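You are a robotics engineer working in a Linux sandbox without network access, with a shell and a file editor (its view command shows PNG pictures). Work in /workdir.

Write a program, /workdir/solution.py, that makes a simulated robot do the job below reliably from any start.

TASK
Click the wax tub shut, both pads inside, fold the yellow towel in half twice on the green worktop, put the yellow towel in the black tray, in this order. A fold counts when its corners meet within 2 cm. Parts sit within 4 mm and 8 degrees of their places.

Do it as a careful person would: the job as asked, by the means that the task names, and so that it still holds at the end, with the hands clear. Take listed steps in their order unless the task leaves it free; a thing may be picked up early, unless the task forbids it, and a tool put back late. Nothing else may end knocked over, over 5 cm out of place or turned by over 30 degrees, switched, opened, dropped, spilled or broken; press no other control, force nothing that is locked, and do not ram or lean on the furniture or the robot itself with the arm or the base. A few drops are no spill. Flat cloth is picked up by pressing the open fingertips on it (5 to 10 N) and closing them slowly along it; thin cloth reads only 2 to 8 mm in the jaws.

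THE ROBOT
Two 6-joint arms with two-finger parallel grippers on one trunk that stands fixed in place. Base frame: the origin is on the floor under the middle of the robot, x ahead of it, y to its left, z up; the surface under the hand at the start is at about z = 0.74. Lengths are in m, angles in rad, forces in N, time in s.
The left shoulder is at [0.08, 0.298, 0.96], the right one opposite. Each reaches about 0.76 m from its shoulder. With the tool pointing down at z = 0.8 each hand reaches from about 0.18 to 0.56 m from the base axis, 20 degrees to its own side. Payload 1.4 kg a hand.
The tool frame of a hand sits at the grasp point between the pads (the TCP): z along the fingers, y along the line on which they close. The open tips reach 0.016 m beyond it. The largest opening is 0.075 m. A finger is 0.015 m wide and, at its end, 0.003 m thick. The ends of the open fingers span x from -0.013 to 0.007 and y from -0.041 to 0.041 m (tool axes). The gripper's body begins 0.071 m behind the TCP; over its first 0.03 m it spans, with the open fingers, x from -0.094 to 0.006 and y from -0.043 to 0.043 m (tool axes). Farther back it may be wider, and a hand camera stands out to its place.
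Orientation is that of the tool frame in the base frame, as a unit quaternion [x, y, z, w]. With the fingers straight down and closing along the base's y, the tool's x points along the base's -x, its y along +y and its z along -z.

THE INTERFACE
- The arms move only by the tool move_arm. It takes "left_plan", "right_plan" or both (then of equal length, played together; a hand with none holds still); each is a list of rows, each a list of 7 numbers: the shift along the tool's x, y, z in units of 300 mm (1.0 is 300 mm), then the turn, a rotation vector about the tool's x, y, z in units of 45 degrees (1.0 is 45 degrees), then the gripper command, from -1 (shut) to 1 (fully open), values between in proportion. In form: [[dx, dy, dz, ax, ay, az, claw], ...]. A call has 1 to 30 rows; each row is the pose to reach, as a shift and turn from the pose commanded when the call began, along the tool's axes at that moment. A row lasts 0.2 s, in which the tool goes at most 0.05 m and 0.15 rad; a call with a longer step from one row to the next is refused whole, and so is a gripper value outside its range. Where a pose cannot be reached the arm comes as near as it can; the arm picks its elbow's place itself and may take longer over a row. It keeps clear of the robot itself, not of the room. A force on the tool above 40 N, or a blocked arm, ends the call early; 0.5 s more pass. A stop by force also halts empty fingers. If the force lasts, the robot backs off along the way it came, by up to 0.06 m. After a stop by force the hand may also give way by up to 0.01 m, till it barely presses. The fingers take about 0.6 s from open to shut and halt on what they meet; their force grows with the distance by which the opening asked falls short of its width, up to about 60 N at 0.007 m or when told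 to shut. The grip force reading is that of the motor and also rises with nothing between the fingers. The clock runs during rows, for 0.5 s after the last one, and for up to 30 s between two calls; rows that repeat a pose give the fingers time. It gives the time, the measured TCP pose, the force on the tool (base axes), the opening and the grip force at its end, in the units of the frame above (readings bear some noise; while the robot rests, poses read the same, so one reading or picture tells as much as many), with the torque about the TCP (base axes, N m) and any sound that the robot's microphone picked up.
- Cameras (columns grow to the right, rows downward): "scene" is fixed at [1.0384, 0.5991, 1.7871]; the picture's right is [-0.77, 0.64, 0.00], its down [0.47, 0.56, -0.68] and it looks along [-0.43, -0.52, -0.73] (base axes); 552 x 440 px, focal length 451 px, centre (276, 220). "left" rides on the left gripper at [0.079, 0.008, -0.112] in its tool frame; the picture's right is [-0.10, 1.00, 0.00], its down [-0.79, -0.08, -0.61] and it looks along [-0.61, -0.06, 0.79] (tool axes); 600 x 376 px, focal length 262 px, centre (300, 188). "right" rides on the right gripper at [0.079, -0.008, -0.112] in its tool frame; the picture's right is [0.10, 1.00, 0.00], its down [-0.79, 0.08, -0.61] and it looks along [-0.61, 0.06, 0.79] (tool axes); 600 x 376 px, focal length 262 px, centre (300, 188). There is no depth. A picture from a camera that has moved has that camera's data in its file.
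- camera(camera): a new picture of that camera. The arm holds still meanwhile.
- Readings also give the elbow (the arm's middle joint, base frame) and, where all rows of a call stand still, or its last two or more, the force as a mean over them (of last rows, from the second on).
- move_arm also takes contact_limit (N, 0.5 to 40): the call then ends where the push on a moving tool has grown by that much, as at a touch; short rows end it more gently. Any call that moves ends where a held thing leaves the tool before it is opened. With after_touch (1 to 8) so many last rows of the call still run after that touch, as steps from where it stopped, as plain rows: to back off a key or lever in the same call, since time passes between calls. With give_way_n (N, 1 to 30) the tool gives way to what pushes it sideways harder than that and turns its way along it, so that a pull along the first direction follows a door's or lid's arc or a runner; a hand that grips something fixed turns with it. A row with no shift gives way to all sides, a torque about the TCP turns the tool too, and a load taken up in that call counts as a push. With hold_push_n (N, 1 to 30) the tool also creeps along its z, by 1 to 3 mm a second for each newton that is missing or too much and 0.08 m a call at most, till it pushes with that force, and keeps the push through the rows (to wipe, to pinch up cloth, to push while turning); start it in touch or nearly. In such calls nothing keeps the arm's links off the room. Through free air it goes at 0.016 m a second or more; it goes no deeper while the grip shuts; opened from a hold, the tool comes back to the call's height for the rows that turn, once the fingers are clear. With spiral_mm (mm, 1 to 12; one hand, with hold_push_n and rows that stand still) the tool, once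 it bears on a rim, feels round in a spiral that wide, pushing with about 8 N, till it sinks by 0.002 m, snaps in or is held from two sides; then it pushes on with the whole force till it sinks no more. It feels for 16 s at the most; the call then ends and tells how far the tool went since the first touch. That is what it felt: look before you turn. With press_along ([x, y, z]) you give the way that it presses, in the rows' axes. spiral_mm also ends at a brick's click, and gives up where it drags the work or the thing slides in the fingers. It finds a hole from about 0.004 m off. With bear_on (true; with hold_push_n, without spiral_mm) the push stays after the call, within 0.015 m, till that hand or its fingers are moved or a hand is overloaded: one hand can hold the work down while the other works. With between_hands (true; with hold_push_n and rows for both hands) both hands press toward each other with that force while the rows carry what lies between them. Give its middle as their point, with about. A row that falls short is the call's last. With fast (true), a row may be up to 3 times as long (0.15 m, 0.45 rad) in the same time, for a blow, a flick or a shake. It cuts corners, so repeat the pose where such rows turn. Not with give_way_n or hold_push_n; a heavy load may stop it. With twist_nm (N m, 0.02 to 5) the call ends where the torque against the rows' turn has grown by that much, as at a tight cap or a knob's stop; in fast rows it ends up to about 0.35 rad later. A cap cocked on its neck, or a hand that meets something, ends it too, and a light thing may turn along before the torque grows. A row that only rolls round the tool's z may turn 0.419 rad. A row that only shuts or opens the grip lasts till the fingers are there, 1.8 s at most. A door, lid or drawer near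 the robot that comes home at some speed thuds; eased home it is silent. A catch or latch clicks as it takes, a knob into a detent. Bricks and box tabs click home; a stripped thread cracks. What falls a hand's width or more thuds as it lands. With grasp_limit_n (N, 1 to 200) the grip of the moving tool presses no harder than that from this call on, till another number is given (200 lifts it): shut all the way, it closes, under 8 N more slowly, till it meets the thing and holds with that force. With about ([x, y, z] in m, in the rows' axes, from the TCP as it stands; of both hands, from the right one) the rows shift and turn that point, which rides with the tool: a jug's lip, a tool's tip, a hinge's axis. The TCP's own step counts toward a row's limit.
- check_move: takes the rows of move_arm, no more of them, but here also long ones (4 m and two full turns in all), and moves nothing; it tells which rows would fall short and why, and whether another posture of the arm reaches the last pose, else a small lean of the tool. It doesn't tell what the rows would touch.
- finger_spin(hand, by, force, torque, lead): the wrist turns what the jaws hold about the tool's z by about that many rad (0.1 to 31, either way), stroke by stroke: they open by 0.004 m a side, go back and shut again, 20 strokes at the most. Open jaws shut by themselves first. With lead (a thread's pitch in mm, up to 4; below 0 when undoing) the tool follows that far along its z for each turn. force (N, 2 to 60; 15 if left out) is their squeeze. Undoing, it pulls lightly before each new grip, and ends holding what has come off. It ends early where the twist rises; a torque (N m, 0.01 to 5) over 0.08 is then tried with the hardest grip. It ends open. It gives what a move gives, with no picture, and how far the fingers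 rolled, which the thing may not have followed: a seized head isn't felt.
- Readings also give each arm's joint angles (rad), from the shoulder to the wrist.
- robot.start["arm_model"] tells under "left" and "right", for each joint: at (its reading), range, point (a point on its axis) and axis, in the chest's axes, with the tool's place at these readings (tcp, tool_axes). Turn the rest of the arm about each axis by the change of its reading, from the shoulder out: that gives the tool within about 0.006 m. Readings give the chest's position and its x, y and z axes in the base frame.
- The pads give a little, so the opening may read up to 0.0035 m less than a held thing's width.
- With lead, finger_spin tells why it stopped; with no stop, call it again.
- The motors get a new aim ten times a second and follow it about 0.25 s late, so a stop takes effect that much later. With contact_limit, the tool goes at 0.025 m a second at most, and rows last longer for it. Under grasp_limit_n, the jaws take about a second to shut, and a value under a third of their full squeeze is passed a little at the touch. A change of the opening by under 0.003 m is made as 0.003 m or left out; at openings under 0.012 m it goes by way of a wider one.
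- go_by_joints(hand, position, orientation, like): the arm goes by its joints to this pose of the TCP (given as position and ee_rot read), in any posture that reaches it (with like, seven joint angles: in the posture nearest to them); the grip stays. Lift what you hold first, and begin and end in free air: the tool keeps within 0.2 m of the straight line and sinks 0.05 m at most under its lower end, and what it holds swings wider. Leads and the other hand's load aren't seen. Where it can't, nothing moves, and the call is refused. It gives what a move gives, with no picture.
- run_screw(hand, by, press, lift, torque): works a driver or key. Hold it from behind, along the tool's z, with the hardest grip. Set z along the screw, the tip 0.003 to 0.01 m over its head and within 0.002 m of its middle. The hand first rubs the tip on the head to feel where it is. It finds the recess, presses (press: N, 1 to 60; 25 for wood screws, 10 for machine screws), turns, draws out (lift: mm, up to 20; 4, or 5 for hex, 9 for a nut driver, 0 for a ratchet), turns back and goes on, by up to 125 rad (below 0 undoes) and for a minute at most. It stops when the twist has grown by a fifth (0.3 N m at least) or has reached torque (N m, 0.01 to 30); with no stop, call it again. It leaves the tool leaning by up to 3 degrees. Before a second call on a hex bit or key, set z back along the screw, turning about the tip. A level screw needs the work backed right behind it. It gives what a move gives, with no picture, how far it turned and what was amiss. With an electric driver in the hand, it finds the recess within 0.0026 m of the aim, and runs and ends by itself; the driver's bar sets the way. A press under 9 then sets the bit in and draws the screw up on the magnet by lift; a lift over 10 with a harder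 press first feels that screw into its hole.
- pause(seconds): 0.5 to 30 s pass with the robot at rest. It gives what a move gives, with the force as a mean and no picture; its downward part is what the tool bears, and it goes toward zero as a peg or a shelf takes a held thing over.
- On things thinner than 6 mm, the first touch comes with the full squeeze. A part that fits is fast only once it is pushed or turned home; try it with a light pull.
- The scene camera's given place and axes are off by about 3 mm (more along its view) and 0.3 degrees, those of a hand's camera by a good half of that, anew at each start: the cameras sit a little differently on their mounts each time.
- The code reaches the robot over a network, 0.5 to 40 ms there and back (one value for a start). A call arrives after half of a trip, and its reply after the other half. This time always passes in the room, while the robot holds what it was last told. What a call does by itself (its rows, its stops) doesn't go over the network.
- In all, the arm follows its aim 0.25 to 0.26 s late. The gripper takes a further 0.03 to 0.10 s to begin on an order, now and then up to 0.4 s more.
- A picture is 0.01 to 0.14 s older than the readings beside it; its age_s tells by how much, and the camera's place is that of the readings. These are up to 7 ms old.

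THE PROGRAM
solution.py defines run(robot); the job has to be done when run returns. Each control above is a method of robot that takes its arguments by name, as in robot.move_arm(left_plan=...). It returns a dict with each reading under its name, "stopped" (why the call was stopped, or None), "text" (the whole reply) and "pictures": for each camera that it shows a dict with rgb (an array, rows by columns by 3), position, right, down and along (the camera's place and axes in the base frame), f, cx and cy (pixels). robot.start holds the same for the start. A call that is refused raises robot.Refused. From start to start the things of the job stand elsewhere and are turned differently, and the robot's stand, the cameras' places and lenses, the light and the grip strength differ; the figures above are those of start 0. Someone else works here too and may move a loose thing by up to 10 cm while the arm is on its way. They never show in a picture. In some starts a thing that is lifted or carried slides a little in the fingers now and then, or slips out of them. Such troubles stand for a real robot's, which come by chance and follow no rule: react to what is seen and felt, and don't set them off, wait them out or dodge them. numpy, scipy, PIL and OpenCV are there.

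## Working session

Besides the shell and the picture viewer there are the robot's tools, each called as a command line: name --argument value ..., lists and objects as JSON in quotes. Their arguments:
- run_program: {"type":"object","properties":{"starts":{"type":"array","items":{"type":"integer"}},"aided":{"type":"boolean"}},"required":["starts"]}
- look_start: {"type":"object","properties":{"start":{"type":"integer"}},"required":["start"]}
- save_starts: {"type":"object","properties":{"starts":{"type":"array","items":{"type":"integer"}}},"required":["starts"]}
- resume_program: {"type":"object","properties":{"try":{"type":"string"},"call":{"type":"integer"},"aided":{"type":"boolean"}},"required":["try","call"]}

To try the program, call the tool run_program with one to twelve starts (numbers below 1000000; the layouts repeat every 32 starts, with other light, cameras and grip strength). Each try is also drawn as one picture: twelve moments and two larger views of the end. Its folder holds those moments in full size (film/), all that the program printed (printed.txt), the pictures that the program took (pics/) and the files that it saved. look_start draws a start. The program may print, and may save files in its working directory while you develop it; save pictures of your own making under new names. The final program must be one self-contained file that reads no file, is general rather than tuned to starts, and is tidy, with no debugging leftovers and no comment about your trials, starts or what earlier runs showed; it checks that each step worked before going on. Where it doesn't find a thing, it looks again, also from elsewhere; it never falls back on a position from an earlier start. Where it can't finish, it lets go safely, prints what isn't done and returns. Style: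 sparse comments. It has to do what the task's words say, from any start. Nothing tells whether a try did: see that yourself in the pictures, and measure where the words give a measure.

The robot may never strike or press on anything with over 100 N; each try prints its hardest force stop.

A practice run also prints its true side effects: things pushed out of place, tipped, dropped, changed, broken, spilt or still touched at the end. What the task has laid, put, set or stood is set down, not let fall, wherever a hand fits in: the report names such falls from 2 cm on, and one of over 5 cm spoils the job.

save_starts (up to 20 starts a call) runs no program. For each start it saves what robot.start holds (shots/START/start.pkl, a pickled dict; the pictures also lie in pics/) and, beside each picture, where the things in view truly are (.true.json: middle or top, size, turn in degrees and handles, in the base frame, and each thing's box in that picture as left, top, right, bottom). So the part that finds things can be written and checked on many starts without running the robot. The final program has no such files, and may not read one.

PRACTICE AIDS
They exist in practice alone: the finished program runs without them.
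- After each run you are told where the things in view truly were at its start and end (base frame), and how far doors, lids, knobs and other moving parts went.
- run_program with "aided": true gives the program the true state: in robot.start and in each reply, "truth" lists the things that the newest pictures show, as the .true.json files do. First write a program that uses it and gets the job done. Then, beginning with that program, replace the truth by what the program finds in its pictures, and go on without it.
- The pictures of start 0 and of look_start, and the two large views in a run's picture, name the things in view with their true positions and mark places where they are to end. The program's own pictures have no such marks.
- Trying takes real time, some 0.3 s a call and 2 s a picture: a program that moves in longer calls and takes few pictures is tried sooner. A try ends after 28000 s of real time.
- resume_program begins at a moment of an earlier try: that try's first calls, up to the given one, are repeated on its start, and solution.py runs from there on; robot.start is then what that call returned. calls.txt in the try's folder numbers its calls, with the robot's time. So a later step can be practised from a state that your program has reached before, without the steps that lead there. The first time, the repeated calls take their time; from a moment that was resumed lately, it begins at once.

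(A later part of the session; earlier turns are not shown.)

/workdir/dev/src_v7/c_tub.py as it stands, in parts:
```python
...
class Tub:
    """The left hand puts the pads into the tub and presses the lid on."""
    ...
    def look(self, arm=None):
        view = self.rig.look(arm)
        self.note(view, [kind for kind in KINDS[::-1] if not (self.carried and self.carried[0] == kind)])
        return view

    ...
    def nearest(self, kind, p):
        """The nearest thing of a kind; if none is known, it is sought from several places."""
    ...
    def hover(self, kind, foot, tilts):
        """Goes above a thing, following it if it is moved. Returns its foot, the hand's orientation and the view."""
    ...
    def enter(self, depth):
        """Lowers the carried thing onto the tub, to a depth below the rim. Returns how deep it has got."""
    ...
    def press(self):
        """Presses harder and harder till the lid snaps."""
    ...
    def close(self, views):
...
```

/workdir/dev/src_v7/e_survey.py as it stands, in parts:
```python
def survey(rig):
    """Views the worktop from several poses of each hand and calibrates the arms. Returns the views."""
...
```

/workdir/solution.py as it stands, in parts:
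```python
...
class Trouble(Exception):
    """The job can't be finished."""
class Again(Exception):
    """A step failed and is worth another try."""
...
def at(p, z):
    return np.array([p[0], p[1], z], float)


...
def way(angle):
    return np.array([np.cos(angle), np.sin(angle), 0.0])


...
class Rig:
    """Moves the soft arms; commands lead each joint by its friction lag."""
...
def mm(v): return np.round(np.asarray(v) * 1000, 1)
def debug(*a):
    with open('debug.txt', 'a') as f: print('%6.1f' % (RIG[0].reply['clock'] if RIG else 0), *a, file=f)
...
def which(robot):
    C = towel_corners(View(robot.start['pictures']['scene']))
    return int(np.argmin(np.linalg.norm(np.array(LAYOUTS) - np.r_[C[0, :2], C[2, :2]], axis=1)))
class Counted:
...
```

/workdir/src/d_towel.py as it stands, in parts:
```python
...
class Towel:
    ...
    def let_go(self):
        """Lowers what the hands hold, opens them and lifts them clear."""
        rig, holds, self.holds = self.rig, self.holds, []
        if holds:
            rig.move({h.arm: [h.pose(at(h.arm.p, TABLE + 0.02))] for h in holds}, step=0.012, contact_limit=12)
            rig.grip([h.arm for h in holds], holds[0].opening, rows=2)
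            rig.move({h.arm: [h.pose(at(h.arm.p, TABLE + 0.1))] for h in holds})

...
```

```bash
cd /workdir && cat src/b_vision.py
```

```text
def chroma(rgb):
    f = np.log(np.maximum(rgb, 0) + 8.0)
    return np.stack([f[..., 0] - f[..., 1], f[..., 2] - f[..., 1], f[..., 1]], -1)


def is_colour(kind, tone):
    """tone: log red/green, log blue/green and log brightness, each less that of the worktop."""
    r, b, light = tone[..., 0], tone[..., 1], tone[..., 2]
    if kind == "green":
        return (np.abs(r) < 0.16) & (np.abs(b) < 0.14)
    if kind == "pad":
        return (r > 0.64) & (b < 0.05)
    if kind == "towel":
        return (r > 0.22) & (r < 0.64) & (b < -0.15) & (light > -0.7)
    if kind == "lid":
        return (r > 0.14) & (r < 0.5) & (b > 0.02) & (b < 0.35) & (light > -0.65)
    if kind == "white":
        return is_colour("lid", tone) & (light > 0.15)
    if kind == "tub":
        return (b - r > 0.42) & (b > 0.15)
    return (r > 0.1) & (r < 0.6) & (b > 0.03) & (light < -0.65)


class View:
    """One picture, with its camera's corrected pose."""

    def __init__(self, picture, arm=None, scene_fix=np.zeros(6)):
        self.rgb = picture["rgb"].astype(np.float32)
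        self.f, self.centre = picture["f"], np.array([picture["cx"], picture["cy"]]) - 0.5
        self.arm = arm
        p = np.array(picture["position"], float)
        R = Rotation.from_matrix(np.c_[picture["right"], picture["down"], picture["along"]]).as_matrix()
        if arm:
            hand_p, hand_R, _ = arm.chain(arm.motor)
            self.q, p, R = arm.q, hand_R.T @ (p - hand_p) - TIP, hand_R.T @ R
        self.mount = (p, R)
        self.aim(scene_fix)
        tone = chroma(cv2.GaussianBlur(self.rgb, (0, 0), 0.8))
        greenish = tone[(tone[..., 0] < -0.08) & (tone[..., 1] < -0.05) & (tone[..., 2] > 3.9)]
        self.green = np.median(greenish, 0) if len(greenish) > 300 else np.array([-0.3, -0.2, 4.8])
        self.tone = tone - self.green

    def aim(self, scene_fix):
        p, R = self.mount
        if self.arm:
            hand_p, hand_R, _ = self.arm.fk(self.q)
            self.p, self.R = hand_p + hand_R @ p, hand_R @ R
        else:
            self.p, self.R = p + scene_fix[:3], rot(scene_fix[3:]) @ R

    def pixel(self, points):
        d = (np.asarray(points) - self.p) @ self.R
        return self.centre + self.f * d[..., :2] / np.maximum(d[..., 2:], 1e-3)

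    def ray(self, pixels):
        d = (np.asarray(pixels, float) - self.centre) / self.f
        return np.concatenate([d, np.ones_like(d[..., :1])], -1) @ self.R.T

    def place(self, pixels, z):
        d = self.ray(pixels)
        return self.p + d * (z - self.p[2]) / np.minimum(d[..., 2:], -1e-3)

    def mask(self, kind):
        return is_colour(kind, self.tone).astype(np.uint8)

    def bare(self, shape):
        """The share of a shape in the picture that shows only worktop or towel."""
        tone = self.tone[shape > 0]
        return np.mean(is_colour("green", tone) | is_colour("towel", tone)) if len(tone) > 30 else 0.0

    def towel_mask(self):
        """Yellow patches within the arms' range; wood is redder and darker."""
        mask = cv2.morphologyEx(self.mask("towel"), cv2.MORPH_OPEN, np.ones((3, 3), np.uint8))
        count, labels, stats, middles = cv2.connectedComponentsWithStats(mask)
        keep = np.zeros(count, np.uint8)
        for i in range(1, count):
            if stats[i, cv2.CC_STAT_AREA] > 200:
                x, y, _ = self.place(middles[i], TABLE)
                r, b, light = np.median(self.tone[labels == i], 0)
                keep[i] = 0.1 < x < 0.8 and abs(y) < 0.65 and b < -0.27 and light > -0.25 and r < 0.58
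        return keep[labels]

    def edges(self, pixels, normals, reach, accept):
        """The strongest colour step along each normal whose two sides pass accept(inner, outer)."""
        t = np.arange(-reach - 3, reach + 3.01, 0.5)
        side = np.c_[-normals[:, 1], normals[:, 0]]
        profile = 0
        for k in (-1, 0, 1):
            uv = (pixels[:, None] + t[None, :, None] * normals[:, None] + k * side[:, None]).astype(np.float32)
            profile = profile + cv2.remap(self.rgb, uv[..., 0], uv[..., 1], cv2.INTER_LINEAR,
                                          borderMode=cv2.BORDER_REPLICATE) / 3
        m = np.arange(6, len(t) - 6)
        inner = (profile[:, m - 3] + profile[:, m - 4] + profile[:, m - 5]) / 3
        outer = (profile[:, m + 3] + profile[:, m + 4] + profile[:, m + 5]) / 3
        size = np.linalg.norm(outer - inner, axis=2) + 1e-6
        change = (outer - inner) / size[..., None]
        strength = ((profile[:, m + 1] - profile[:, m - 1]) * change).sum(2)
        strength *= accept(chroma(inner) - self.green, chroma(outer) - self.green)
        i, k = np.arange(len(pixels)), strength.argmax(1)
        around = profile[i[:, None], m[k][:, None] + np.arange(-4, 5)] - inner[i, k][:, None]
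        share = np.clip((around * change[i, k][:, None]).sum(2) / size[i, k][:, None], 0, 1)
        found = pixels + (t[m[k]] + 0.5 * (4.5 - share.sum(1)))[:, None] * normals
        inside = np.all((found > 3) & (found < np.array(self.rgb.shape[1::-1]) - 4), axis=1)
        return found, (strength[i, k] > 2) & inside

    def border(self, mask, accept, reach=2):
        """Sub-pixel points on a mask's outline, and their outward normals."""
        lines = [c[:, 0] for c in cv2.findContours(mask, cv2.RETR_EXTERNAL, cv2.CHAIN_APPROX_NONE)[0]]
        if not lines:
            return np.zeros((0, 2)), np.zeros((0, 2))
        along = np.vstack([np.roll(c, -3, 0) - np.roll(c, 3, 0) for c in lines]).astype(float)
        normals = np.c_[-along[:, 1], along[:, 0]] / np.maximum(np.linalg.norm(along, axis=1), 1e-6)[:, None]
        found, good = self.edges(np.vstack(lines).astype(float), normals, reach, accept)
        return found[good], normals[good]

    def outline(self, mask, inside, z):
        """Places at height z where a mask's patches meet the bare worktop, and their outward normals."""
        found, normals = self.border(mask, lambda a, b: inside(a) & is_colour("green", b))
        u, v = np.clip((found + 6 * normals).round().astype(int), 0, np.array(mask.shape[::-1]) - 1).T
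        bare = is_colour("green", self.tone[v, u])
        found, normals = found[bare], normals[bare]
        places = self.place(found, z)
        out = np.cross(self.place(found + np.c_[-normals[:, 1], normals[:, 0]], z) - places, UP)
        out *= np.sign((out * (self.place(found + normals, z) - places)).sum(1))[:, None]
        return places, out / np.maximum(np.linalg.norm(out, axis=1), 1e-9)[:, None]

    def towel_border(self, z=CLOTH):
        return self.outline(self.towel_mask(), lambda tone: is_colour("towel", tone), z)


def fit_line(points, normal, scale):
    """Robust line n . p = d through points, starting from a normal."""
    d = np.median(points @ normal)
    for width in (4, 3, 2, 1, 1):
        weight = 1 / (1 + ((points @ normal - d) / (scale * width)) ** 2) ** 2
        middle = np.average(points, 0, weight)
        spread = ((points - middle) * weight[:, None]).T @ (points - middle)
        best = np.linalg.eigh(spread[:2, :2])[1][:, 0]
        normal = at(best * np.sign(best @ normal[:2]), 0)
        d = middle @ normal
    return normal, d


def find_corner(border, guess, normals, span=0.07, slack=0.025):
    """The corner near guess whose two edges face along normals; also the edges' true normals."""
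    places, out = border
    for _ in range(2):
        lines = []
        for n, other in (normals, normals[::-1]):
            offset = places - guess
            near = (out @ n > 0.85) & (np.abs(offset @ n) < slack) & (offset @ other < slack) & (offset @ other > -span)
            if near.sum() < 6 or np.ptp(places[near] @ other) < 0.012:
                return None
            lines.append(fit_line(places[near], n, 0.001))
        normals = [line[0] for line in lines]
        if abs(normals[0] @ normals[1]) > 0.5:
            return None
        guess = at(np.linalg.solve(np.array(normals)[:, :2], [line[1] for line in lines]), places[0, 2])
        slack = 0.008
    return guess, normals


def edge_line(border, point, normal, half=0.06, slack=0.03):
    """The stretch of outline near a point that faces along normal: its point abreast of that one, and its normal."""
    places, out = border
    along = np.cross(UP, normal)
    for slack in (slack, 0.006):
        offset = places - point
        near = (out @ normal > 0.85) & (np.abs(offset @ normal) < slack) & (np.abs(offset @ along) < half)
        if near.sum() < 10 or np.ptp(places[near] @ along) < 0.015:
            return None
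        found, d = fit_line(places[near], normal, 0.001)
        point = point + normal * (d - point @ found) / (normal @ found)
    return point, found


def rounded_edge(view, point, normal, radius, half, slack):
    """The outermost place, abreast of a point, of a rounded edge of the towel; its outline is where sight grazes it."""
    found = edge_line(view.towel_border(TABLE + radius), at(point, TABLE + radius), normal, half, slack)
    if not found:
        return None
    sight = view.p - found[0]
    return found[0] - normal * radius * (np.hypot(sight @ normal, sight[2]) / sight[2] - 1)


def towel_corners(view, z=CLOTH):
    """Near left, near right, far right and far left corner."""
    border = view.towel_border(z)
    places = border[0]
    places = places[(places[:, 0] > 0.1) & (places[:, 0] < 1.0) & (np.abs(places[:, 1]) < 0.7)]
    if len(places) < 60:
        return None
    middle, size, angle = cv2.minAreaRect((places[:, :2] * 1000).astype(np.float32))
    box = np.c_[cv2.boxPoints((middle, size, angle)) / 1000, np.full(4, z)]
    yaw = (np.radians(angle) + np.pi / 4) % (np.pi / 2) - np.pi / 4
    ahead, left = way(yaw), way(yaw + np.pi / 2)
    corners = []
    for a, b in ((-ahead, left), (-ahead, -left), (ahead, -left), (ahead, left)):
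        guess = box[np.argmax(box @ (a + b))]
        found = find_corner(border, guess, [a, b], span=0.12)
        corners.append(found[0] if found else guess)
    return np.array(corners)


def towel_axes(corners):
    left = unit(at(corners[0] + corners[3] - corners[1] - corners[2], 0))
    return np.cross(left, UP), left


def worktop_edge(view):
    """The x of the worktop's near edge."""
    labels, stats = cv2.connectedComponentsWithStats(cv2.erode(view.mask("green"), np.ones((3, 3), np.uint8)))[1:3]
    v, u = np.nonzero(labels == 1 + np.argmax(stats[1:, cv2.CC_STAT_AREA]))
    return np.percentile(view.place(np.c_[u, v], TABLE)[:, 0], 0.3) - 0.005


def gaps(kind, foot, frame, origin, rays):
    """By how much each ray misses a round thing; zero on its silhouette."""
    o, d = (origin - foot) @ frame, rays @ frame
    slope = d[..., :2] / np.minimum(d[..., 2:], -1e-3)
    nearest = o[2] - (slope @ o[:2]) / np.maximum((slope ** 2).sum(-1), 1e-9)
    return np.min([np.linalg.norm(o[:2] + slope * (np.clip(nearest, low, high) - o[2])[..., None], axis=-1) - radius
                   for radius, low, high in SHAPES[kind]], axis=0)


def silhouette(view, kind, foot, frame=np.eye(3)):
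    mask = np.zeros(view.rgb.shape[:2], np.uint8)
    ring = np.array([way(a) for a in np.linspace(0, 2 * np.pi, 48)])
    for radius, low, high in SHAPES[kind]:
        points = foot + np.vstack([ring * radius + UP * low, ring * radius + UP * high]) @ frame.T
        if np.all((points - view.p) @ view.R[:, 2] > 0.03):
            cv2.fillConvexPoly(mask, cv2.convexHull((view.pixel(points) * 16).astype(np.int32)), 1, shift=4)
    return mask


def fit_round(view, kind, foot, frame=np.eye(3), height=1e-4, reach=8, close=False):
    """Fits a round thing's foot, whose height may be off by so much. Returns it and the share of its outline seen."""
    def accept(inner, outer):
        if kind == "mouth":
            return (outer[..., 1] - outer[..., 0] > 0.4) & (inner[..., 1] - inner[..., 0] < outer[..., 1] - outer[..., 0] - 0.15)
        ground = is_colour("green", outer) | is_colour("towel", outer)
        if kind == "tub" and not close:
            return ground & ~is_colour("green", inner) & ~is_colour("towel", inner) & ~is_colour("pad", inner)
        if kind != "tub" and close:
            ground = (~is_colour(kind, outer) | (outer[..., 2] < inner[..., 2] - 0.2)) & ~is_colour("dark", outer)
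        return ground & is_colour(kind, inner)

    guess, share = foot, 0.0
    for reach in (reach, reach // 2, 2):
        mask = silhouette(view, kind, foot, frame)
        rays = view.ray(view.border(mask, accept, reach)[0])
        if len(rays) < 12:
            return foot, 0.0
        pixel = norm(foot - view.p) / view.f

        def misfit(x):
            return np.r_[gaps(kind, x, frame, view.p, rays) / pixel, (x - guess) @ frame[:, 2] / height]

        fit = least_squares(misfit, foot, loss=robust(len(rays), reach / 4), x_scale=1e-3)
        foot = fit.x
        share = (np.abs(fit.fun[:-1]) < 1.2).sum() / (3.2 * np.sqrt(mask.sum()))
    return foot, share


def robust(count, scale):
    """Cauchy loss on the first count residuals, squares on the rest."""
    def loss(z):
        k = np.where(np.arange(len(z)) < count, 1 / scale ** 2, 1e-9)
        return np.array([np.log1p(k * z) / k, 1 / (1 + k * z), -k / (1 + k * z) ** 2])
    return loss


def find_round(view, kind, level=TABLE):
    """The feet of all such things that stand in plain view, the clearest first."""
    mask = cv2.morphologyEx(view.mask("white" if kind == "lid" else kind), cv2.MORPH_OPEN, np.ones((2, 2), np.uint8))
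    if kind == "tub":
        mask = cv2.morphologyEx(mask, cv2.MORPH_CLOSE, np.ones((5, 5), np.uint8))
    stats, middles = cv2.connectedComponentsWithStats(mask)[2:]
    found = []
    for i in 1 + np.flatnonzero(stats[1:, cv2.CC_STAT_AREA] > 15):
        foot = at(view.place(middles[i], level + 0.6 * SHAPES[kind][0][2]), level)
        if not (0.1 < foot[0] < 0.85 and -0.2 < foot[1] < 0.8):
            continue
        area = silhouette(view, kind, foot).sum()
        if (0.06 if kind == "tub" else 0.25) * area < stats[i, cv2.CC_STAT_AREA] < 2.3 * area:
            foot, share = fit_round(view, kind, foot, reach=int(np.clip(0.35 * np.sqrt(area), 4, 24)))
            found.append((share, foot))
    feet = []
    for share, foot in sorted(found, key=lambda item: -item[0]):
        if share > 0.35 and all(norm(foot - other) > 0.035 for other in feet):
            feet.append(foot)
    return feet


def filling(view, tub):
    """The height of the topmost pad's face in the open tub (0 without one), and how well a level pad fits the view."""
    v, u = np.nonzero(silhouette(view, "mouth", tub))
    orange = view.mask("pad")[v, u] > 0
    fits = [(1 - orange.mean(), 0.0)]
    for z in np.arange(0.037, 0.071, 0.002):
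        places = view.place(np.c_[u, v], tub[2] + z)[:, :2] - tub[:2]
        for shift in [np.zeros(2)] + [0.0017 * way(a)[:2] for a in np.arange(8) * np.pi / 4]:
            fits.append((np.mean((np.linalg.norm(places - shift, axis=1) < 0.0228) == orange), z))
    return max(fits)[::-1]


def calibrate(rig, views, corners):
    """Fits the arms' joint offsets and the scene camera's pose so that all views agree. Returns each arm's agreeing sightings."""
    spread = np.array([0.007, 0.007, 0.009, 0.06, 0.03, 0.03, 0.0025, 0.0025, 0.0025])
    marks = [("corner", corner) for corner in corners]
    marks += [(kind, foot) for kind in KINDS for foot in find_round(views[0], kind)]
    prior = np.r_[spread, spread, [0.004] * 3, [0.006] * 3, np.full(2 * len(marks), 0.1)]
    upright = np.array([0.0, 0.25, 1.6, 1.3, 1.57, 0.0])

    def apply(x):
        for arm, part in zip(rig.arms, (x[:9], x[9:18])):
            arm.offsets = part[:6]
            arm.shift = part[6:] + arm.chain(upright)[0] - arm.chain(upright + part[:6])[0]
        rig.scene_fix = x[18:24]
        for view in views:
            view.aim(rig.scene_fix)
        return np.array([place for _, place in marks]) + np.c_[x[24:].reshape(-1, 2), np.zeros(len(marks))]

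    def misfit(x):
        places = apply(x)
        return np.concatenate([(view.pixel(places[i]) - pixel) * weight for view, i, pixel, weight in seen] + [x / prior])

    x = np.zeros(len(prior))
    for slack in (0.06, 0.02, 0.012):
        places, seen = apply(x), []
        ahead, left = unit(places[3] - places[0]), unit(places[0] - places[1])
        for view in views:
            border = view.towel_border()
            for i, normals in enumerate(([-ahead, left], [-ahead, -left], [ahead, -left], [ahead, left])):
                found = find_corner(border, places[i], normals, 0.06 + slack, slack)
                if found:
                    blur = np.hypot(0.5, 0.002 * view.f / norm(found[0] - view.p))
                    seen.append((view, i, view.pixel(found[0]), 1 / blur))
            for kind in KINDS if slack < 0.05 else ():
                for foot in find_round(view, kind):
                    seen += [(view, i, view.pixel(foot), 1.5) for i in range(4, len(marks))
                             if marks[i][0] == kind and norm(foot - places[i]) < slack]
        x = least_squares(misfit, x, loss=robust(2 * len(seen), slack * 150), x_scale=prior, max_nfev=15).x
    errors = np.linalg.norm(misfit(x)[:2 * len(seen)].reshape(-1, 2), axis=1)
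    return [int(sum(view.arm is arm and error < 2.5 for (view, *_), error in zip(seen, errors))) for arm in rig.arms]


def peaks(values, width, count=3):
    """The places where values crowd, the densest first."""
    found = []
    while len(values) > 5 and len(found) < count:
        near = np.exp(-((values[:, None] - values) / width) ** 2)
        found.append(np.average(values, weights=near[near.sum(1).argmax()]))
        values = values[np.abs(values - found[-1]) > 3 * width]
    return found


def find_tray(view):
    """The middle and the turn of the dark square that lies on the worktop; part of it may be hidden."""
    mask = cv2.morphologyEx(view.mask("dark"), cv2.MORPH_OPEN, np.ones((3, 3), np.uint8))
    if view.arm:
        # The hand's own fingers are as dark.
        height, width = mask.shape
        cv2.fillConvexPoly(mask, np.int32([[0, 1], [0.3, 0.35], [0.7, 0.35], [1, 1]] * np.array([width, height])), 0)
    places, out = view.outline(mask, lambda tone: tone[..., 2] < -0.5, TABLE)
    # On the sides that face away from the camera the outline is the rim's.
    sight = view.p - places
    places = places + sight * (TRAY_RIM / sight[:, 2] * ((sight * out).sum(1) < 0))[:, None]
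    near = np.flatnonzero((places[:, 0] > 0.1) & (places[:, 0] < 0.85) & (places[:, 1] > -0.85) & (places[:, 1] < 0.1))
    near, options = near[::1 + len(near) // 500], []
    for turn in np.radians(np.arange(-44, 45)):
        axes = np.array([way(turn), way(turn + np.pi / 2)])
        spots, faces = places[near] @ axes.T, out[near] @ axes.T
        guesses = np.where(np.abs(faces) > 0.85, spots - np.sign(faces) * TRAY / 2, np.inf)
        for middle in product(*(peaks(column[np.isfinite(column)], 0.006) for column in guesses.T)):
            fits = np.exp(-((guesses - middle) / 0.006) ** 2) * (np.abs(spots - middle)[:, ::-1] < TRAY / 2)
            if min(np.ptp(spots[fits[:, k] > 0.5, 1 - k]) if fits[:, k].max() > 0.5 else 0 for k in (0, 1)) > 0.08:
                options.append((fits.sum(0).prod(), at(middle @ axes, TABLE), turn))
    trays = [(middle, turn) for _, middle, turn in sorted(options, key=lambda option: -option[0])[:20] if middle[0] > 0.25]
    return next((tray for tray in trays if shows_tray(view, tray)), None)


def shows_tray(view, tray):
    """Whether the view bears out that the tray lies there: no worktop shows within it."""
    middle, turn = tray
    rim = np.array([middle + UP * 0.02 + way(turn + a) * TRAY * 0.62 for a in np.radians([45, 135, 225, 315])])
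    inside = cv2.fillConvexPoly(np.zeros(view.rgb.shape[:2], np.uint8), view.pixel(rim).clip(-1e4, 1e4).astype(np.int32), 1) > 0
    return inside.any() and view.mask("green")[inside].mean() < 0.04


def beside(tray, p):
    """How far a place lies to the left of the tray."""
    middle, turn = tray
    return (p - middle) @ way(turn + np.pi / 2) - TRAY / 2


def towel_extent(view, tray):
    """How far the towel reaches from the tray's middle: its least and greatest place, ahead and to the left."""
    middle, turn = tray
    v, u = np.nonzero(view.towel_mask())
    places = (view.place(np.c_[u, v], TABLE + 0.025) - middle) @ np.array([way(turn), way(turn + np.pi / 2)]).T
    places = places[np.abs(places).max(1) < TRAY + 0.05]
    return np.percentile(places, [1, 99], axis=0) if len(places) > 300 else np.full((2, 2), np.inf)
```

```bash
cd /workdir && cat src/d_towel.py; cat src/e_survey.py; cat src/g_final.py
```

```text
class Hold:
    """A hand's hold on an edge of the cloth; inward leads from that edge across the cloth."""

    def __init__(self, arm, edge, inward, yaw, bite, tilt=0.0):
        self.arm, self.edge, self.inward, self.yaw = arm, edge, inward, yaw
        self.opening, self.tilt, self.pitch = bite + 0.006, tilt, 0.0
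        self.grip, self.target, self.radius, self.flat = None, None, None, 0.0

    def facing(self, tilt):
        return rot(np.cross(way(self.yaw), UP) * self.pitch) @ facing(self.yaw, tilt, heading(self.inward))

    def pose(self, p):
        toward = heading(self.inward) if self.inward[0] > 0.7 else self.arm.bearing(p)
        return p, self.arm.leaning(p, self.facing(self.tilt), toward)

    def suit(self, places):
        """Leans the hand forward, for the whole of the hold, till it gets to these places at their tilts."""
        for self.pitch in np.radians(np.arange(0, 25, 4)):
            if all(self.arm.bend(p, self.facing(tilt)) > 0.8 for p, tilt in places):
                break

    def over(self, height):
        """The pose with the outer fingertip so high above the worktop, just outside the edge."""
        jaws = self.inward * np.cos(self.tilt) + UP * np.sin(self.tilt)
        return self.pose(at(self.edge - self.inward * 0.006, TABLE + height) + jaws * self.opening / 2)

    def arc(self, half, degrees):
        """A pose on the arc round the place where the fold is to lie; midway it is flatter, so the cloth stays slack."""
        angle = np.radians(degrees)
        hinge = at(self.target - self.inward * half, TABLE)
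        radius = self.radius * (1 - self.flat * max(np.sin(2 * angle) - 0.3, 0) / 0.7)
        return self.pose(hinge + radius * (self.inward * np.cos(angle) + UP * np.sin(angle)))


class Towel:
    """Both hands fold the near edge onto the far one; the right folds the strip and draws it into the tray."""

    def __init__(self, rig):
        self.rig = rig
        self.size = None
        self.holds = []
        self.tries = 0

    def find(self, layers):
        """The towel's corners, if it lies flat in so many layers."""
        def corners_in(view):
            corners = towel_corners(view, TABLE + 0.004 * layers)
            if corners is None:
                return None
            sides = np.linalg.norm(corners - np.roll(corners, -1, 0), axis=1)
            size = sides[1:].mean() if layers == 1 else self.size
            expected = size / np.array([1 + (layers > 2), 1 + (layers > 1)] * 2)
            debug('find', mm(corners[:, :2]).tolist(), mm(sides - expected))
            tw(self.rig)
            if size > 0.2 and np.all(np.abs(sides - expected - 0.004 * layers) < 0.032 + 0.002 * layers):
                self.size = size
                return corners

        return self.rig.seek(corners_in, "towel, flat and square,")

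    def approach(self, holds, locate):
        """Comes down over the edges; locate(hold, view) tells where a hand's edge really is."""
        rig = self.rig
        for height in (0.08, 0.045, 0.045, 0.045):
            rig.move({h.arm: [h.over(height)] for h in holds}, opening=holds[0].opening)
            shifts = []
            for hold in holds:
                edge = locate(hold, rig.look(hold.arm))
                debug('approach', hold.arm.name, mm(hold.edge), edge is not None and mm(edge))
                if edge is None or norm(edge[:2] - hold.edge[:2]) > 0.04:
                    raise Again("the towel isn't where it was seen")
                shifts.append(norm(edge[:2] - hold.edge[:2]))
                hold.edge = edge
            if height < 0.05 and max(shifts) < 0.009:
                return
        raise Again("the towel's edge can't be made out")

    def gather(self, holds, opening):
        """Works the jaws slowly over to an opening while the fingertips press on the cloth."""
        rig, arms = self.rig, [hold.arm for hold in holds]
        for _ in range(4):
            rig.play({arm: [(rig.bearing_on(arm, -7 * UP), arm.opening)] * 2 for arm in arms})
            show(rig, 'pressed', arms)
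            # The jaws take no step under 3 mm without opening first.
            steps = int(np.clip(min(abs(opening - arm.opening) for arm in arms) / 0.0033, 1, 16 if holds[0].tilt else 8))
            plans = {}
            for hold, arm in zip(holds, arms):
                # A tilted hand has to sink as it shuts, to keep its outer finger down.
                change = opening - arm.opening
                rise = np.linalg.pinv(arm.fk(arm.q)[2]) @ np.r_[UP * np.sin(hold.tilt) * change / 2, 0, 0, 0]
                plans[arm] = [(arm.sent + rise * t, arm.opening + change * t) for t in np.arange(1, steps + 1) / steps]
            if not rig.play(plans, grasp_limit_n=200) or any(abs(opening - arm.width) < 0.012 for arm in arms):
                break
            for arm in arms:
                arm.opening = arm.width

    def pinch(self, holds, layers):
        """Sets one finger on the cloth and the other on the worktop beside it, presses, shuts them slowly and lifts."""
        rig, arms, height = self.rig, [hold.arm for hold in holds], 0.016 + 0.004 * layers
        rig.move({h.arm: [h.over(height)] for h in holds}, step=0.012)
        rig.settle({h.arm: h.over(height)[0] for h in holds}, across=0.0015, height=0.005)
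        rig.move({h.arm: [h.over(-0.002)] for h in holds}, step=0.005)
        if any(arm.p[2] > TABLE + 0.025 for arm in arms):
            raise Again("a finger has landed on something")
        self.holds = holds
        for hold in holds:
            hold.grip = hold.arm.p
        self.gather(holds, 0.0)
        rig.grip(arms, 0.0, rows=1)
        show(rig, 'shut', arms)
        # Jaws that a stop has halted squeeze again only on a changed order.
        halted = [arm for arm in arms if arm.squeeze < 15]
        if halted:
            rig.play({arm: [(arm.motor, opening) for opening in (0.004, 0.0, 0.0)] for arm in halted})
            show(rig, 'resqueezed', arms)
        widths = LEAST_WIDTHS[layers]
        if any(arm.width < widths[min(self.tries, len(widths)) - 1] for arm in arms):
            # Opened the way they were shut, the fingers put the layers back as they lay.
            for arm in arms:
                arm.opening = max(arm.width, 0.012)
            self.gather(holds, holds[0].opening)
            self.holds = []
            rig.move({h.arm: [h.pose(at(h.arm.p, TABLE + 0.1))] for h in holds})
            shots(rig, 'UNDONE', arms, False)
            raise Again("the jaws hold too few layers")
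        self.carry({arm: [(at(arm.p, TABLE + 0.04), arm.R)] for arm in arms}, step=0.012)
        shots(rig, 'lift', arms, False)
        if any(arm.width < widths[-1] for arm in arms):
            raise Again("a layer has slipped")

    def carry(self, paths, step=0.02, hold=1):
        """Moves with the cloth in hand."""
        for _ in range(3):
            stop = self.rig.move(paths, step=step, hold=hold)
            if any(arm.width < 0.0012 for arm in paths):
                raise Again("the towel has slipped")
            if not stop:
                return
            paths = {arm: path[-1:] for arm, path in paths.items()}
        raise Again("the hand is held up")

    def let_go(self):
        """Lowers what the hands hold, opens them and lifts them clear."""
        rig, holds, self.holds = self.rig, self.holds, []
        if holds:
            rig.move({h.arm: [h.pose(at(h.arm.p, TABLE + 0.02))] for h in holds}, step=0.012, contact_limit=12)
            rig.grip([h.arm for h in holds], holds[0].opening, rows=2)
            rig.move({h.arm: [h.pose(at(h.arm.p, TABLE + 0.1))] for h in holds})

    def corner(self, arm, guess, normals):
        """A corner that lies on the worktop and its edges' normals, as the scene camera or else the hand sees them."""
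        for camera in (None, arm):
            found = find_corner(self.rig.look(camera).towel_border(guess[2]), guess, normals, 0.12, 0.05)
            debug('corner', 'hand' if camera else 'scene', arm.name, found and mm(found[0]))
            if found:
                return found
        raise Again("a far corner can't be seen")

    def overhang(self, hold, layers):
        """How far the held edge would lie beyond the opposite one, reckoned from where the fold is; None if that is hidden."""
        probe = hold.target + way(hold.yaw) * 0.04
        for camera in (hold.arm, None):
            view, half = self.rig.look(camera), 0.07 if camera or layers > 1 else 0.15
            far = rounded_edge(view, probe, hold.inward, 0.0025 * layers, half, 0.02)
            fold = rounded_edge(view, probe - hold.inward * self.size / 2, -hold.inward, 0.01 * layers - 0.003, half, 0.04)
            if far is not None and fold is not None:
                debug('overhang', hold.arm.name, [round(1000 * (self.size - 2 * (far - fold) @ hold.inward)), 'h' if camera else 's'], 'radius', mm(hold.radius))
                return self.size - 2 * (far - fold) @ hold.inward
        return None

    def lay(self, holds, layers, aim):
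        """Lays the held edge on the opposite one, and lays it anew while its overhang is clearly off the aim."""
        half, angles = self.size / 2, (90, 65, 42, 22, 7 + 2 * layers)
        for tries_left in range(3, -1, -1):
            self.carry({h.arm: [h.arc(half, angle) for angle in angles] for h in holds})
            overs = [self.overhang(hold, layers) for hold in holds]
            show(self.rig, 'laid', [h.arm for h in holds])
            tw(self.rig, 'laid')
            misses = [0 if over is None or abs(over - aim) < 0.024 else np.sign(over - aim) for over in overs]
            if not tries_left or not any(misses):
                return
            # A fold rolls on when it is pulled, but goes back only when it is lifted.
            back = (25, 45, 75, 100, 65) if max(misses) > 0 else (25,)
            self.carry({h.arm: [h.arc(half, angle) for angle in back] for h in holds}, step=0.025, hold=0)
            for hold, miss in zip(holds, misses):
                hold.radius -= 0.014 * miss
            angles = angles[-3:]

    def first_fold(self):
        rig, inset = self.rig, 0.015
        tray = rig.seek(find_tray, "tray")
        corners = self.find(1)
        scene, half = rig.look(), self.size / 2
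        ahead, left = towel_axes(corners)
        holds = [Hold(arm, corner - left * arm.side * inset, ahead, heading(-left * arm.side), 0.03)
                 for arm, corner in zip(rig.arms, corners)]

        def near_corner(hold, view):
            side = left * hold.arm.side
            found = find_corner(view.towel_border(), hold.edge + side * inset, [-ahead, side], 0.1)
            return found and found[0] - side * inset

        self.approach(holds, near_corner)
        self.pinch(holds, 1)
        # The far edge is drawn within reach, as far as leaves the fold on the worktop and room beside tray and tub.
        far = max(0.49, worktop_edge(scene) + 0.028 + half * (1 + abs(left[0])))
        middle, apart = (holds[0].edge + holds[1].edge) / 2, (holds[0].grip - holds[1].grip) @ left + 0.004
        miss = ((holds[0].grip + holds[1].grip) / 2 - middle) @ left
        middle = middle + ahead * (max(far - 0.25, 0.228 + half * abs(left[0])) - middle[0])
        shifts = [max(0.052 - beside(tray, middle + ahead * 0.17 - left * half), 0.0)]
        shifts += [(foot - middle) @ left - half - 0.05 for foot in find_round(scene, "tub")]
        debug('shifts', mm(shifts))
        middle = middle + left * np.clip(min(shifts), -0.02, 0.04)
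        self.carry({h.arm: [h.pose(at(middle + left * h.arm.side * apart / 2, TABLE + 0.17))] for h in holds})
        for hold, flat in zip(holds, (0.12, 0.14)):
            hold.target, hold.radius, hold.flat = at(hold.arm.p + ahead * 0.25, CLOTH), 0.1495, flat
        self.carry({h.arm: [h.arc(half, 90)] for h in holds})
        ends = [self.corner(h.arm, h.target + left * h.arm.side * inset, [ahead, left * h.arm.side])[0] for h in holds]
        tw(rig, 'far')
        left = unit(ends[0] - ends[1])
        # The top layer's right corner is to fall a little short: inside the second fold it gains on the outer one.
        middle = (ends[0] + ends[1]) / 2 + left * (0.005 + miss)
        for hold in holds:
            hold.target = middle + left * hold.arm.side * apart / 2
            hold.inward, hold.yaw = np.cross(left, UP), heading(-left * hold.arm.side)
        self.lay(holds, 1, 0.0)
        self.holds = []
        rig.grip(rig.arms, 0.035, rows=2)
        # The open fingers comb the rolled-up edge flat.
        rig.move({h.arm: [h.pose(at(h.arm.p + h.inward * 0.045, TABLE + 0.027))] for h in holds}, step=0.012)
        rig.move({h.arm: [h.pose(at(h.arm.p - h.inward * 0.04, TABLE + 0.1))] for h in holds})
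        shots(rig, 'FOLD1', None, False)

    def take_side(self, hold, back, layers, tray):
        """Takes hold of the right edge, so far back from its far corner."""
        rig, left, ahead = self.rig, hold.inward, way(hold.yaw)
        room = beside(tray, hold.edge)
        debug('room', mm(room))
        if room < 0.028:
            p, R = hold.pose(at(hold.edge + left * 0.08, TABLE + 0.0025 * layers - 0.005))
            rig.slide(hold.arm, p, R, left * (0.045 - min(room, 0.028)), 0.05)
            raise Again("the towel lies too close to the tray")

        def locate(hold, view):
            top = TABLE + 0.0055 * layers
            rim = edge_line(view.towel_border(top), at(hold.edge + ahead * back + left * 0.08, top), ahead)
            edge = edge_line(view.towel_border(TABLE + 0.003 * layers), hold.edge, -left, 0.05)
            return edge and edge[0] + ahead * ((rim[0] - edge[0]) @ ahead - back if rim else 0)

        self.approach([hold], locate)
        self.pinch([hold], layers)

    def second_fold(self):
        rig, arm, half = self.rig, self.rig.right, self.size / 2
        tray, back = rig.seek(find_tray, "tray"), half / 2 - 0.007
        corners = self.find(2)
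        ahead, left = towel_axes(corners)
        hold = Hold(arm, corners[2] - ahead * back, left, heading(ahead), 0.042, 0.14)
        crease = rounded_edge(rig.look(), corners[1] + left * 0.05, -ahead, 0.007, 0.045, 0.025)
        # The left edge is drawn within reach, as far as leaves the fold clear of the tray.
        target = corners[3] - ahead * back - left * 0.02
        while norm((target - arm.base)[:2]) > 0.42 and beside(tray, target) > half + 0.075:
            target = target - left * 0.005
        top, lean = at(target - left * 0.255, TABLE + 0.16), -0.2
        hold.suit([(hold.edge, hold.tilt), (top, 0), (top + left * 0.09, 0), (target - left * 0.04 + UP * 0.02, lean)])
        debug('pitch', np.degrees(hold.pitch))
        self.take_side(hold, back, 2, tray)
        if crease is not None:
            # The two layers' edges needn't be flush; the crease tells where they end on average.
            back += np.clip(half - (hold.grip - crease) @ ahead - back, -0.012, 0.012) / 2
        debug('back', mm(back))
        hold.tilt, hold.target, hold.radius, hold.flat = 0.0, target, 0.146 + 0.01 * hold.pitch, 0.1
        rise = at(max(hold.edge, top, key=lambda p: p @ left), TABLE + 0.12)
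        self.carry({arm: [hold.pose(rise), hold.pose(top), hold.arc(half, 100)]})
        corner, normals = self.corner(arm, at(target + ahead * back, TABLE + 0.008), [left, ahead])
        tw(rig, 'far')
        left = unit(left + normals[0])
        ahead = np.cross(left, UP)
        far = rounded_edge(rig.look(), corner - left * 0.05, ahead, 0.003, 0.045, 0.025)
        back += 0.006 if far is None else 0.002 + (corner - far) @ ahead
        debug('back', mm(back))
        hold.target, hold.inward, hold.yaw, hold.tilt = corner - ahead * back, left, heading(ahead), lean
        self.lay([hold], 2, 0.015)
        debug('lean', np.degrees(np.arcsin(arm.R[:, 2] @ hold.inward)))
        self.holds = []
        rig.grip([arm], 0.055, rows=2)
        rig.move({arm: [hold.pose(arm.p + left * 0.01 + UP * 0.03), hold.pose(at(arm.p - left * 0.02, TABLE + 0.12))]}, step=0.015)
        shots(rig, 'FOLD2', [arm], True)

    def stow(self):
        """Takes the stack by its fold; the free edges trail over the tray's rim, so that none of them turns under."""
        rig, arm = self.rig, self.rig.right
        tray = rig.seek(find_tray, "tray")
        corners = self.find(4)
        ahead, left = towel_axes(corners)
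        nearer, bite, tilt = STACK_GRIPS[(self.tries - 1) % len(STACK_GRIPS)]
        debug('PROBE', nearer, bite, tilt)
        hold = Hold(arm, (corners[1] + corners[2]) / 2 - ahead * nearer, left, heading(ahead), bite, tilt)

        def way_in(middle, turn):
            return [middle - way(turn) * 0.022 + way(turn + np.pi / 2) * across + UP * height for across, height in
                    ((0.125, 0.074), (0.05, 0.074), (-0.005, 0.07), (-0.028, 0.058), (-0.042, 0.035))]

        hold.suit([(p, hold.tilt) for p in [hold.edge] + way_in(*tray)])
        self.take_side(hold, self.size / 4 + nearer, 4, tray)
        self.carry({arm: [hold.pose(at(hold.edge + left * 0.01, TABLE + 0.062))]}, step=0.012)
        for part in (slice(0, 3), slice(3, 5)):
            tray = find_tray(rig.look()) or tray
            hold.yaw, hold.inward = tray[1], way(tray[1] + np.pi / 2)
            self.carry({arm: [hold.pose(p) for p in way_in(*tray)[part]]}, step=0.015)
            shots(rig, 'mid' if part.start else 'over', [arm], False)
        for _ in range(2):
            view = rig.look()
            tray = find_tray(view) or tray
            trailing = towel_extent(view, tray)[1, 1]
            debug('trailing', mm(trailing))
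            if not 0.112 < trailing < 0.2 or beside(tray, arm.p) < 0.05 - TRAY:
                break
            self.carry({arm: [hold.pose(arm.p - hold.inward * min(trailing - 0.1, 0.03))]}, step=0.012)
        self.holds = []
        rig.grip([arm], 0.04, rows=4)
        rig.move({arm: [hold.pose(at(arm.p, TABLE + 0.14))]}, step=0.015)
        shots(rig, 'STOWED', [arm], True)
        tray = rig.seek(find_tray, "tray")
        debug('stowed', mm(towel_extent(rig.look(), tray)).tolist())
        if np.abs(towel_extent(rig.look(), tray)).max() > TRAY / 2 - 0.007:
            raise Trouble("the towel doesn't lie inside the tray")

    def do(self, step):
        why = ""
        for self.tries in range(1, 9):
            try:
                return step()
            except Again as again:
                why = str(again)
                debug('AGAIN', again)
                self.let_go()
        raise Trouble(why)


def survey(rig):
    """Views the worktop from several poses of each hand and calibrates the arms. Returns the views."""
    for _ in range(2):
        scene = rig.look()
        corners = towel_corners(scene)
        if corners is None:
            corners, scene = rig.seek(towel_corners, "towel"), rig.look()
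        views = [scene] + [rig.look(arm) for arm in rig.arms]
        for ahead, aside, z, turn in ((0.02, 0.0, 0.97, 0.4), (0.1, 0.03, 0.9, 1.4), (0.0, 0.03, 0.87, -0.1)):
            goals = {}
            for arm, corner in zip(rig.arms, corners):
                p, R = at(corner + [ahead, arm.side * aside, 0], z), facing(-arm.side * turn)
                p[0] = max(p[0], 0.28)
                while not arm.bend(p, R) and p[0] > 0.28:
                    p = p + 0.02 * unit(at(arm.base - p, 0))
                goals[arm] = [(p, R)]
            rig.move(goals, step=0.04, opening=0.0)
            views += [rig.look(arm) for arm in rig.arms]
        counts = calibrate(rig, views, corners)
        debug('calibrated', counts, [np.degrees(a.offsets).round(1) for a in rig.arms])
        if min(counts) >= 6:
            rig.park([rig.right])
            return views
        rig.park(rig.arms)
    raise Trouble("the cameras don't agree on where things lie")


def run(robot):
    rig = Rig(robot)
    tub, towel = Tub(rig), Towel(rig)
    steps = [("shutting the tub on both pads", lambda: tub.close(survey(rig))),
             ("the first fold", lambda: towel.do(towel.first_fold)),
             ("the second fold", lambda: towel.do(towel.second_fold)),
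             ("laying the towel in the tray", lambda: towel.do(towel.stow))]
    try:
        while steps:
            steps[0][1]()
            steps.pop(0)
    except (Trouble, Again, robot.Refused) as trouble:
        print(f"Not done: {', '.join(name for name, _ in steps)} ({trouble}).")
        for release in (tub.set_down if tub.carried else towel.let_go, lambda: rig.park(rig.arms, OPEN)):
            with suppress(Trouble, Again, robot.Refused):
                release()
```

```bash
cd /workdir && ls runs | sed 's/_start.*//' | sort -u | tr '\n' ' '; echo; python3 dev/t36.py $(seq -s, 95 139) 30 2>&1 | tail -60
```

```text
003 004 005 006 007 008 009 010 011 012 013 014 015 016 017 018 019 020 021 022 023 024 025 026 027 028 029 030 031 032 033 034 035 036 037 038 039 040 041 042 043 044 045 046 047 048 049 050 051 052 053 054 055 056 057 058 059 060 061 062 063 064 065 066 067 068 069 070 071 072 073 074 075 076 077 078 079 080 081 082 083 084 085 086 087 088 089 090 091 092 093 094 095 096 097 098 099 100 101 102 103 104 105 106 107 108 109 110 111 112 113 114 115 117 118 119 120 121 122 123 124 125 126 127 128 129 130 131 132 133 134 135 136 137 138 139 140 141 142 
72 depth mean/sd 5.1 13.3
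-34.0 136_start1046  true -26.0 mouthz  1.1 off 28.4 Fz   9.5 ['7'] [] False
-33.2 111_start1020  true -28.0 mouthz  1.4 off 26.2 Fz   7.7 ['5'] [] False
-33.1 115_start356   true -34.0 mouthz -0.9 off 28.2 Fz   7.8 ['0'] [] False
-31.2 113_start1020  true -30.0 mouthz  1.0 off 29.7 Fz   9.4 ['1'] [] False
-28.3 115_start376   true -28.0 mouthz -0.9 off 22.6 Fz   9.6 ['3'] [] False
-27.4 136_start1046  true -27.0 mouthz  0.5 off 29.1 Fz  10.0 ['5'] [] False
-27.0 115_start376   true -25.0 mouthz -0.9 off 22.6 Fz  10.7 ['3'] [] False
-25.8 113_start354   true -25.0 mouthz  1.5 off 23.8 Fz  10.2 ['1'] [] False
-25.3 115_start376   true  -9.0 mouthz  0.8 off 34.5 Fz   5.3 ['1'] [] False
  2.0 136_start1046  true   2.0 mouthz  0.8 off  1.4 Fz  10.7 ['2'] [] False
  5.2 113_start1016  true   4.0 mouthz -2.7 off  8.2 Fz  11.5 ['3'] ['32'] False
  5.6 114_start1016  true   3.0 mouthz -0.7 off  5.1 Fz   6.6 ['2'] ['32'] False
  6.1 114_start216   true   3.0 mouthz  0.8 off  3.0 Fz   5.1 ['2'] ['14'] True
  6.1 115_start376   true   1.0 mouthz -0.1 off  3.2 Fz  10.1 ['1'] ['8'] True
  6.2 113_start216   true   3.0 mouthz  1.4 off  5.0 Fz   4.8 ['2'] ['20'] True
  6.4 113_start1016  true   5.0 mouthz -2.9 off  5.4 Fz  10.7 ['4'] ['32'] False
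  7.8 115_start376   true   2.0 mouthz  2.5 off 11.2 Fz   3.6 ['2'] ['32'] False
  7.9 125_start431   true  14.0 mouthz -3.5 off  2.2 Fz  11.5 ['4'] ['8'] True
  8.4 115_start378   true   9.0 mouthz  0.4 off  1.0 Fz   1.5 ['2'] ['8'] True
  8.4 118_start396   true   9.0 mouthz  0.9 off  0.0 Fz   0.9 ['1'] ['14'] True
  8.7 114_start211   true  10.0 mouthz -9.4 off  1.0 Fz   0.2 ['1'] ['14'] True
  8.8 125_start430   true   8.0 mouthz  0.3 off  1.0 Fz   1.8 ['1'] ['14'] True
  8.8 115_start355   true   9.0 mouthz -1.3 off  1.0 Fz   0.5 ['3'] ['14'] True
  8.9 113_start1022  true   9.0 mouthz -0.6 off  1.4 Fz   0.6 ['0'] ['14'] True
  9.0 125_start415   true  11.0 mouthz -0.9 off  1.4 Fz   1.6 ['2'] ['14'] True
  9.1 113_start348   true   9.0 mouthz -0.3 off  1.0 Fz   0.6 ['1'] ['14'] True
  9.1 115_start380   true  11.0 mouthz -1.0 off  1.0 Fz   1.5 ['1'] ['14'] True
  9.1 125_start413   true  11.0 mouthz -3.3 off  1.0 Fz   0.7 ['2'] ['14'] True
  9.2 125_start428   true  11.0 mouthz -1.7 off  2.2 Fz   1.2 ['2'] ['14'] True
  9.2 115_start386   true  10.0 mouthz  2.0 off  1.4 Fz   0.8 ['2'] ['14'] True
not snapped:
 14.3 125_start433   true  13.0 mouthz -1.0 off  3.0 Fz   1.7 ['1'] [] False
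```

```bash
cd /workdir && ls runs/140_start1066; sed -n 1,400p runs/140_start1066/calls.txt | cut -c1-200 | sed -n 100,175p; cat dev/t35.py
```

```text
calls.txt
film
film.png
pics
printed.txt
solution.py
100 89.5 s check_move
101 90.5 s move_arm
102 91.7 s pause
103 91.7 s camera
104 91.8 s camera
105 91.9 s check_move
106 92.0 s check_move
107 92.0 s check_move
108 92.0 s check_move
109 92.0 s check_move
110 92.0 s check_move
111 92.1 s check_move
112 92.1 s check_move
113 94.8 s move_arm
114 96.0 s pause
115 96.0 s camera
116 97.4 s move_arm
117 98.7 s pause
118 98.7 s camera
119 100.0 s move_arm
120 101.2 s pause
121 101.2 s camera
122 103.3 s move_arm
123 104.4 s move_arm
124 105.3 s move_arm
125 106.3 s move_arm
126 107.2 s move_arm
127 108.8 s move_arm
128 110.1 s move_arm
129 111.3 s pause
130 111.3 s camera
131 111.4 s camera
132 114.5 s move_arm
133 116.1 s move_arm
134 117.0 s move_arm
135 119.1 s move_arm
136 119.1 s camera
137 119.2 s check_move
138 121.5 s move_arm
139 122.8 s pause
140 122.8 s camera
141 122.9 s check_move
142 123.0 s check_move
143 123.0 s check_move
144 123.0 s check_move
145 123.0 s check_move
146 125.3 s move_arm
147 126.5 s pause
148 126.5 s camera
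149 127.9 s move_arm
150 129.1 s pause
151 129.1 s camera
152 130.5 s move_arm
153 131.7 s pause
154 131.8 s camera
155 133.5 s move_arm
156 134.7 s move_arm
157 135.8 s move_arm
158 136.7 s move_arm
159 137.6 s move_arm
160 139.1 s move_arm
161 140.5 s move_arm
162 141.7 s pause
163 141.7 s camera
164 141.7 s check_move
165 141.8 s check_move
166 144.7 s move_arm
167 145.9 s pause
168 145.9 s camera
169 147.5 s move_arm
170 148.7 s pause
171 148.8 s camera
172 150.3 s move_arm
173 151.4 s move_arm
174 152.4 s move_arm
175 153.3 s move_arm
exec(open('/workdir/dev/lib.py').read())
from PIL import Image
d='/workdir/runs/%s/pics/'%sys.argv[1]
for f in sorted(glob.glob(d+'*_scene.png'))[:int(sys.argv[2])]:
    J=json.load(open(f[:-4]+'.json')); J['rgb']=np.array(Image.open(f).convert('RGB')); v=View(J)
    C=towel_corners(v)
    print(f[-13:],'tub',[mm(x[:2]) for x in find_round(v,'tub')],'A',C is not None and mm(C[0,:2]),'edge %.0f'%(1000*worktop_edge(v)))
```

```bash
cd /workdir && cat mk.sh && cat > src/f_lid.py <<'EOF'

OFF = [np.zeros(3)]
_settle = Rig.settle
def settle(self, goals, **k): return _settle(self, {a: g + OFF[0] for a, g in goals.items()}, **k)
Rig.settle = settle
def state(rig, tag):
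    rig.look(rig.left); T = list(rig.truth); rig.look(); T += list(rig.truth)
    g = lambda n: next(('%s t%s' % (mm([*t['centre'][:2], t['foot_top_z'][0]]), t['tilt']) for t in T if t['name'] == n), '?')
    debug('STATE', tag, 'tub', g('wax tub'), 'lid', g('tub lid'), 'tip', mm(rig.left.p), 'snap' * rig.snapped)
    return next(((t['tilt'], t['foot_top_z'][0]) for t in T if t['name'] == 'tub lid'), (0, 0))
def run(robot):
    robot = Counted(robot); rig = Rig(robot); k = which(robot); rng = np.random.default_rng(k)
    tub = Tub(rig); arm = rig.left
    def trial():
        trial.count += 1
        if trial.count > 5: raise Trouble('done')
        for n in range(3):
            a = rng.uniform(0, 6.28); OFF[0] = way(a) * 0.0026
            try: depth = tub.enter(0.01)
            except Again as e:
                state(rig, 'again %s' % e); raise
            finally: OFF[0] = np.zeros(3)
            tilt, z = state(rig, 'entered %d depth %.1f' % (n, depth * 1000))
            if rig.snapped: raise Trouble('snapped')
            if depth > 0.004 and (tilt >= 4 or z > 0.798):
                tub.press(); state(rig, 'PRESSED')
                if rig.snapped:
                    tub.let_go(); state(rig, 'released'); return
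            tub.hover('tub', at(tub.nearest('tub', arm.p), tub.level), [tub.tilt]); state(rig, 'away')
        raise Again('next')
    trial.count = 0
    tub.cap = trial
    try: tub.close(survey(rig))
    except (Trouble, Again) as e: print(e)
    state(rig, 'end')
EOF
./mk.sh src/c_tub.py src/d_towel.py src/e_survey.py src/f_lid.py && python3 -m py_compile solution.py
```

```text
#!/bin/sh
cd /workdir; cat src/a_core.py src/b_vision.py dev/dbg.py "$@" > solution.py; python3 -m py_compile solution.py; date
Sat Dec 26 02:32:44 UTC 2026
```

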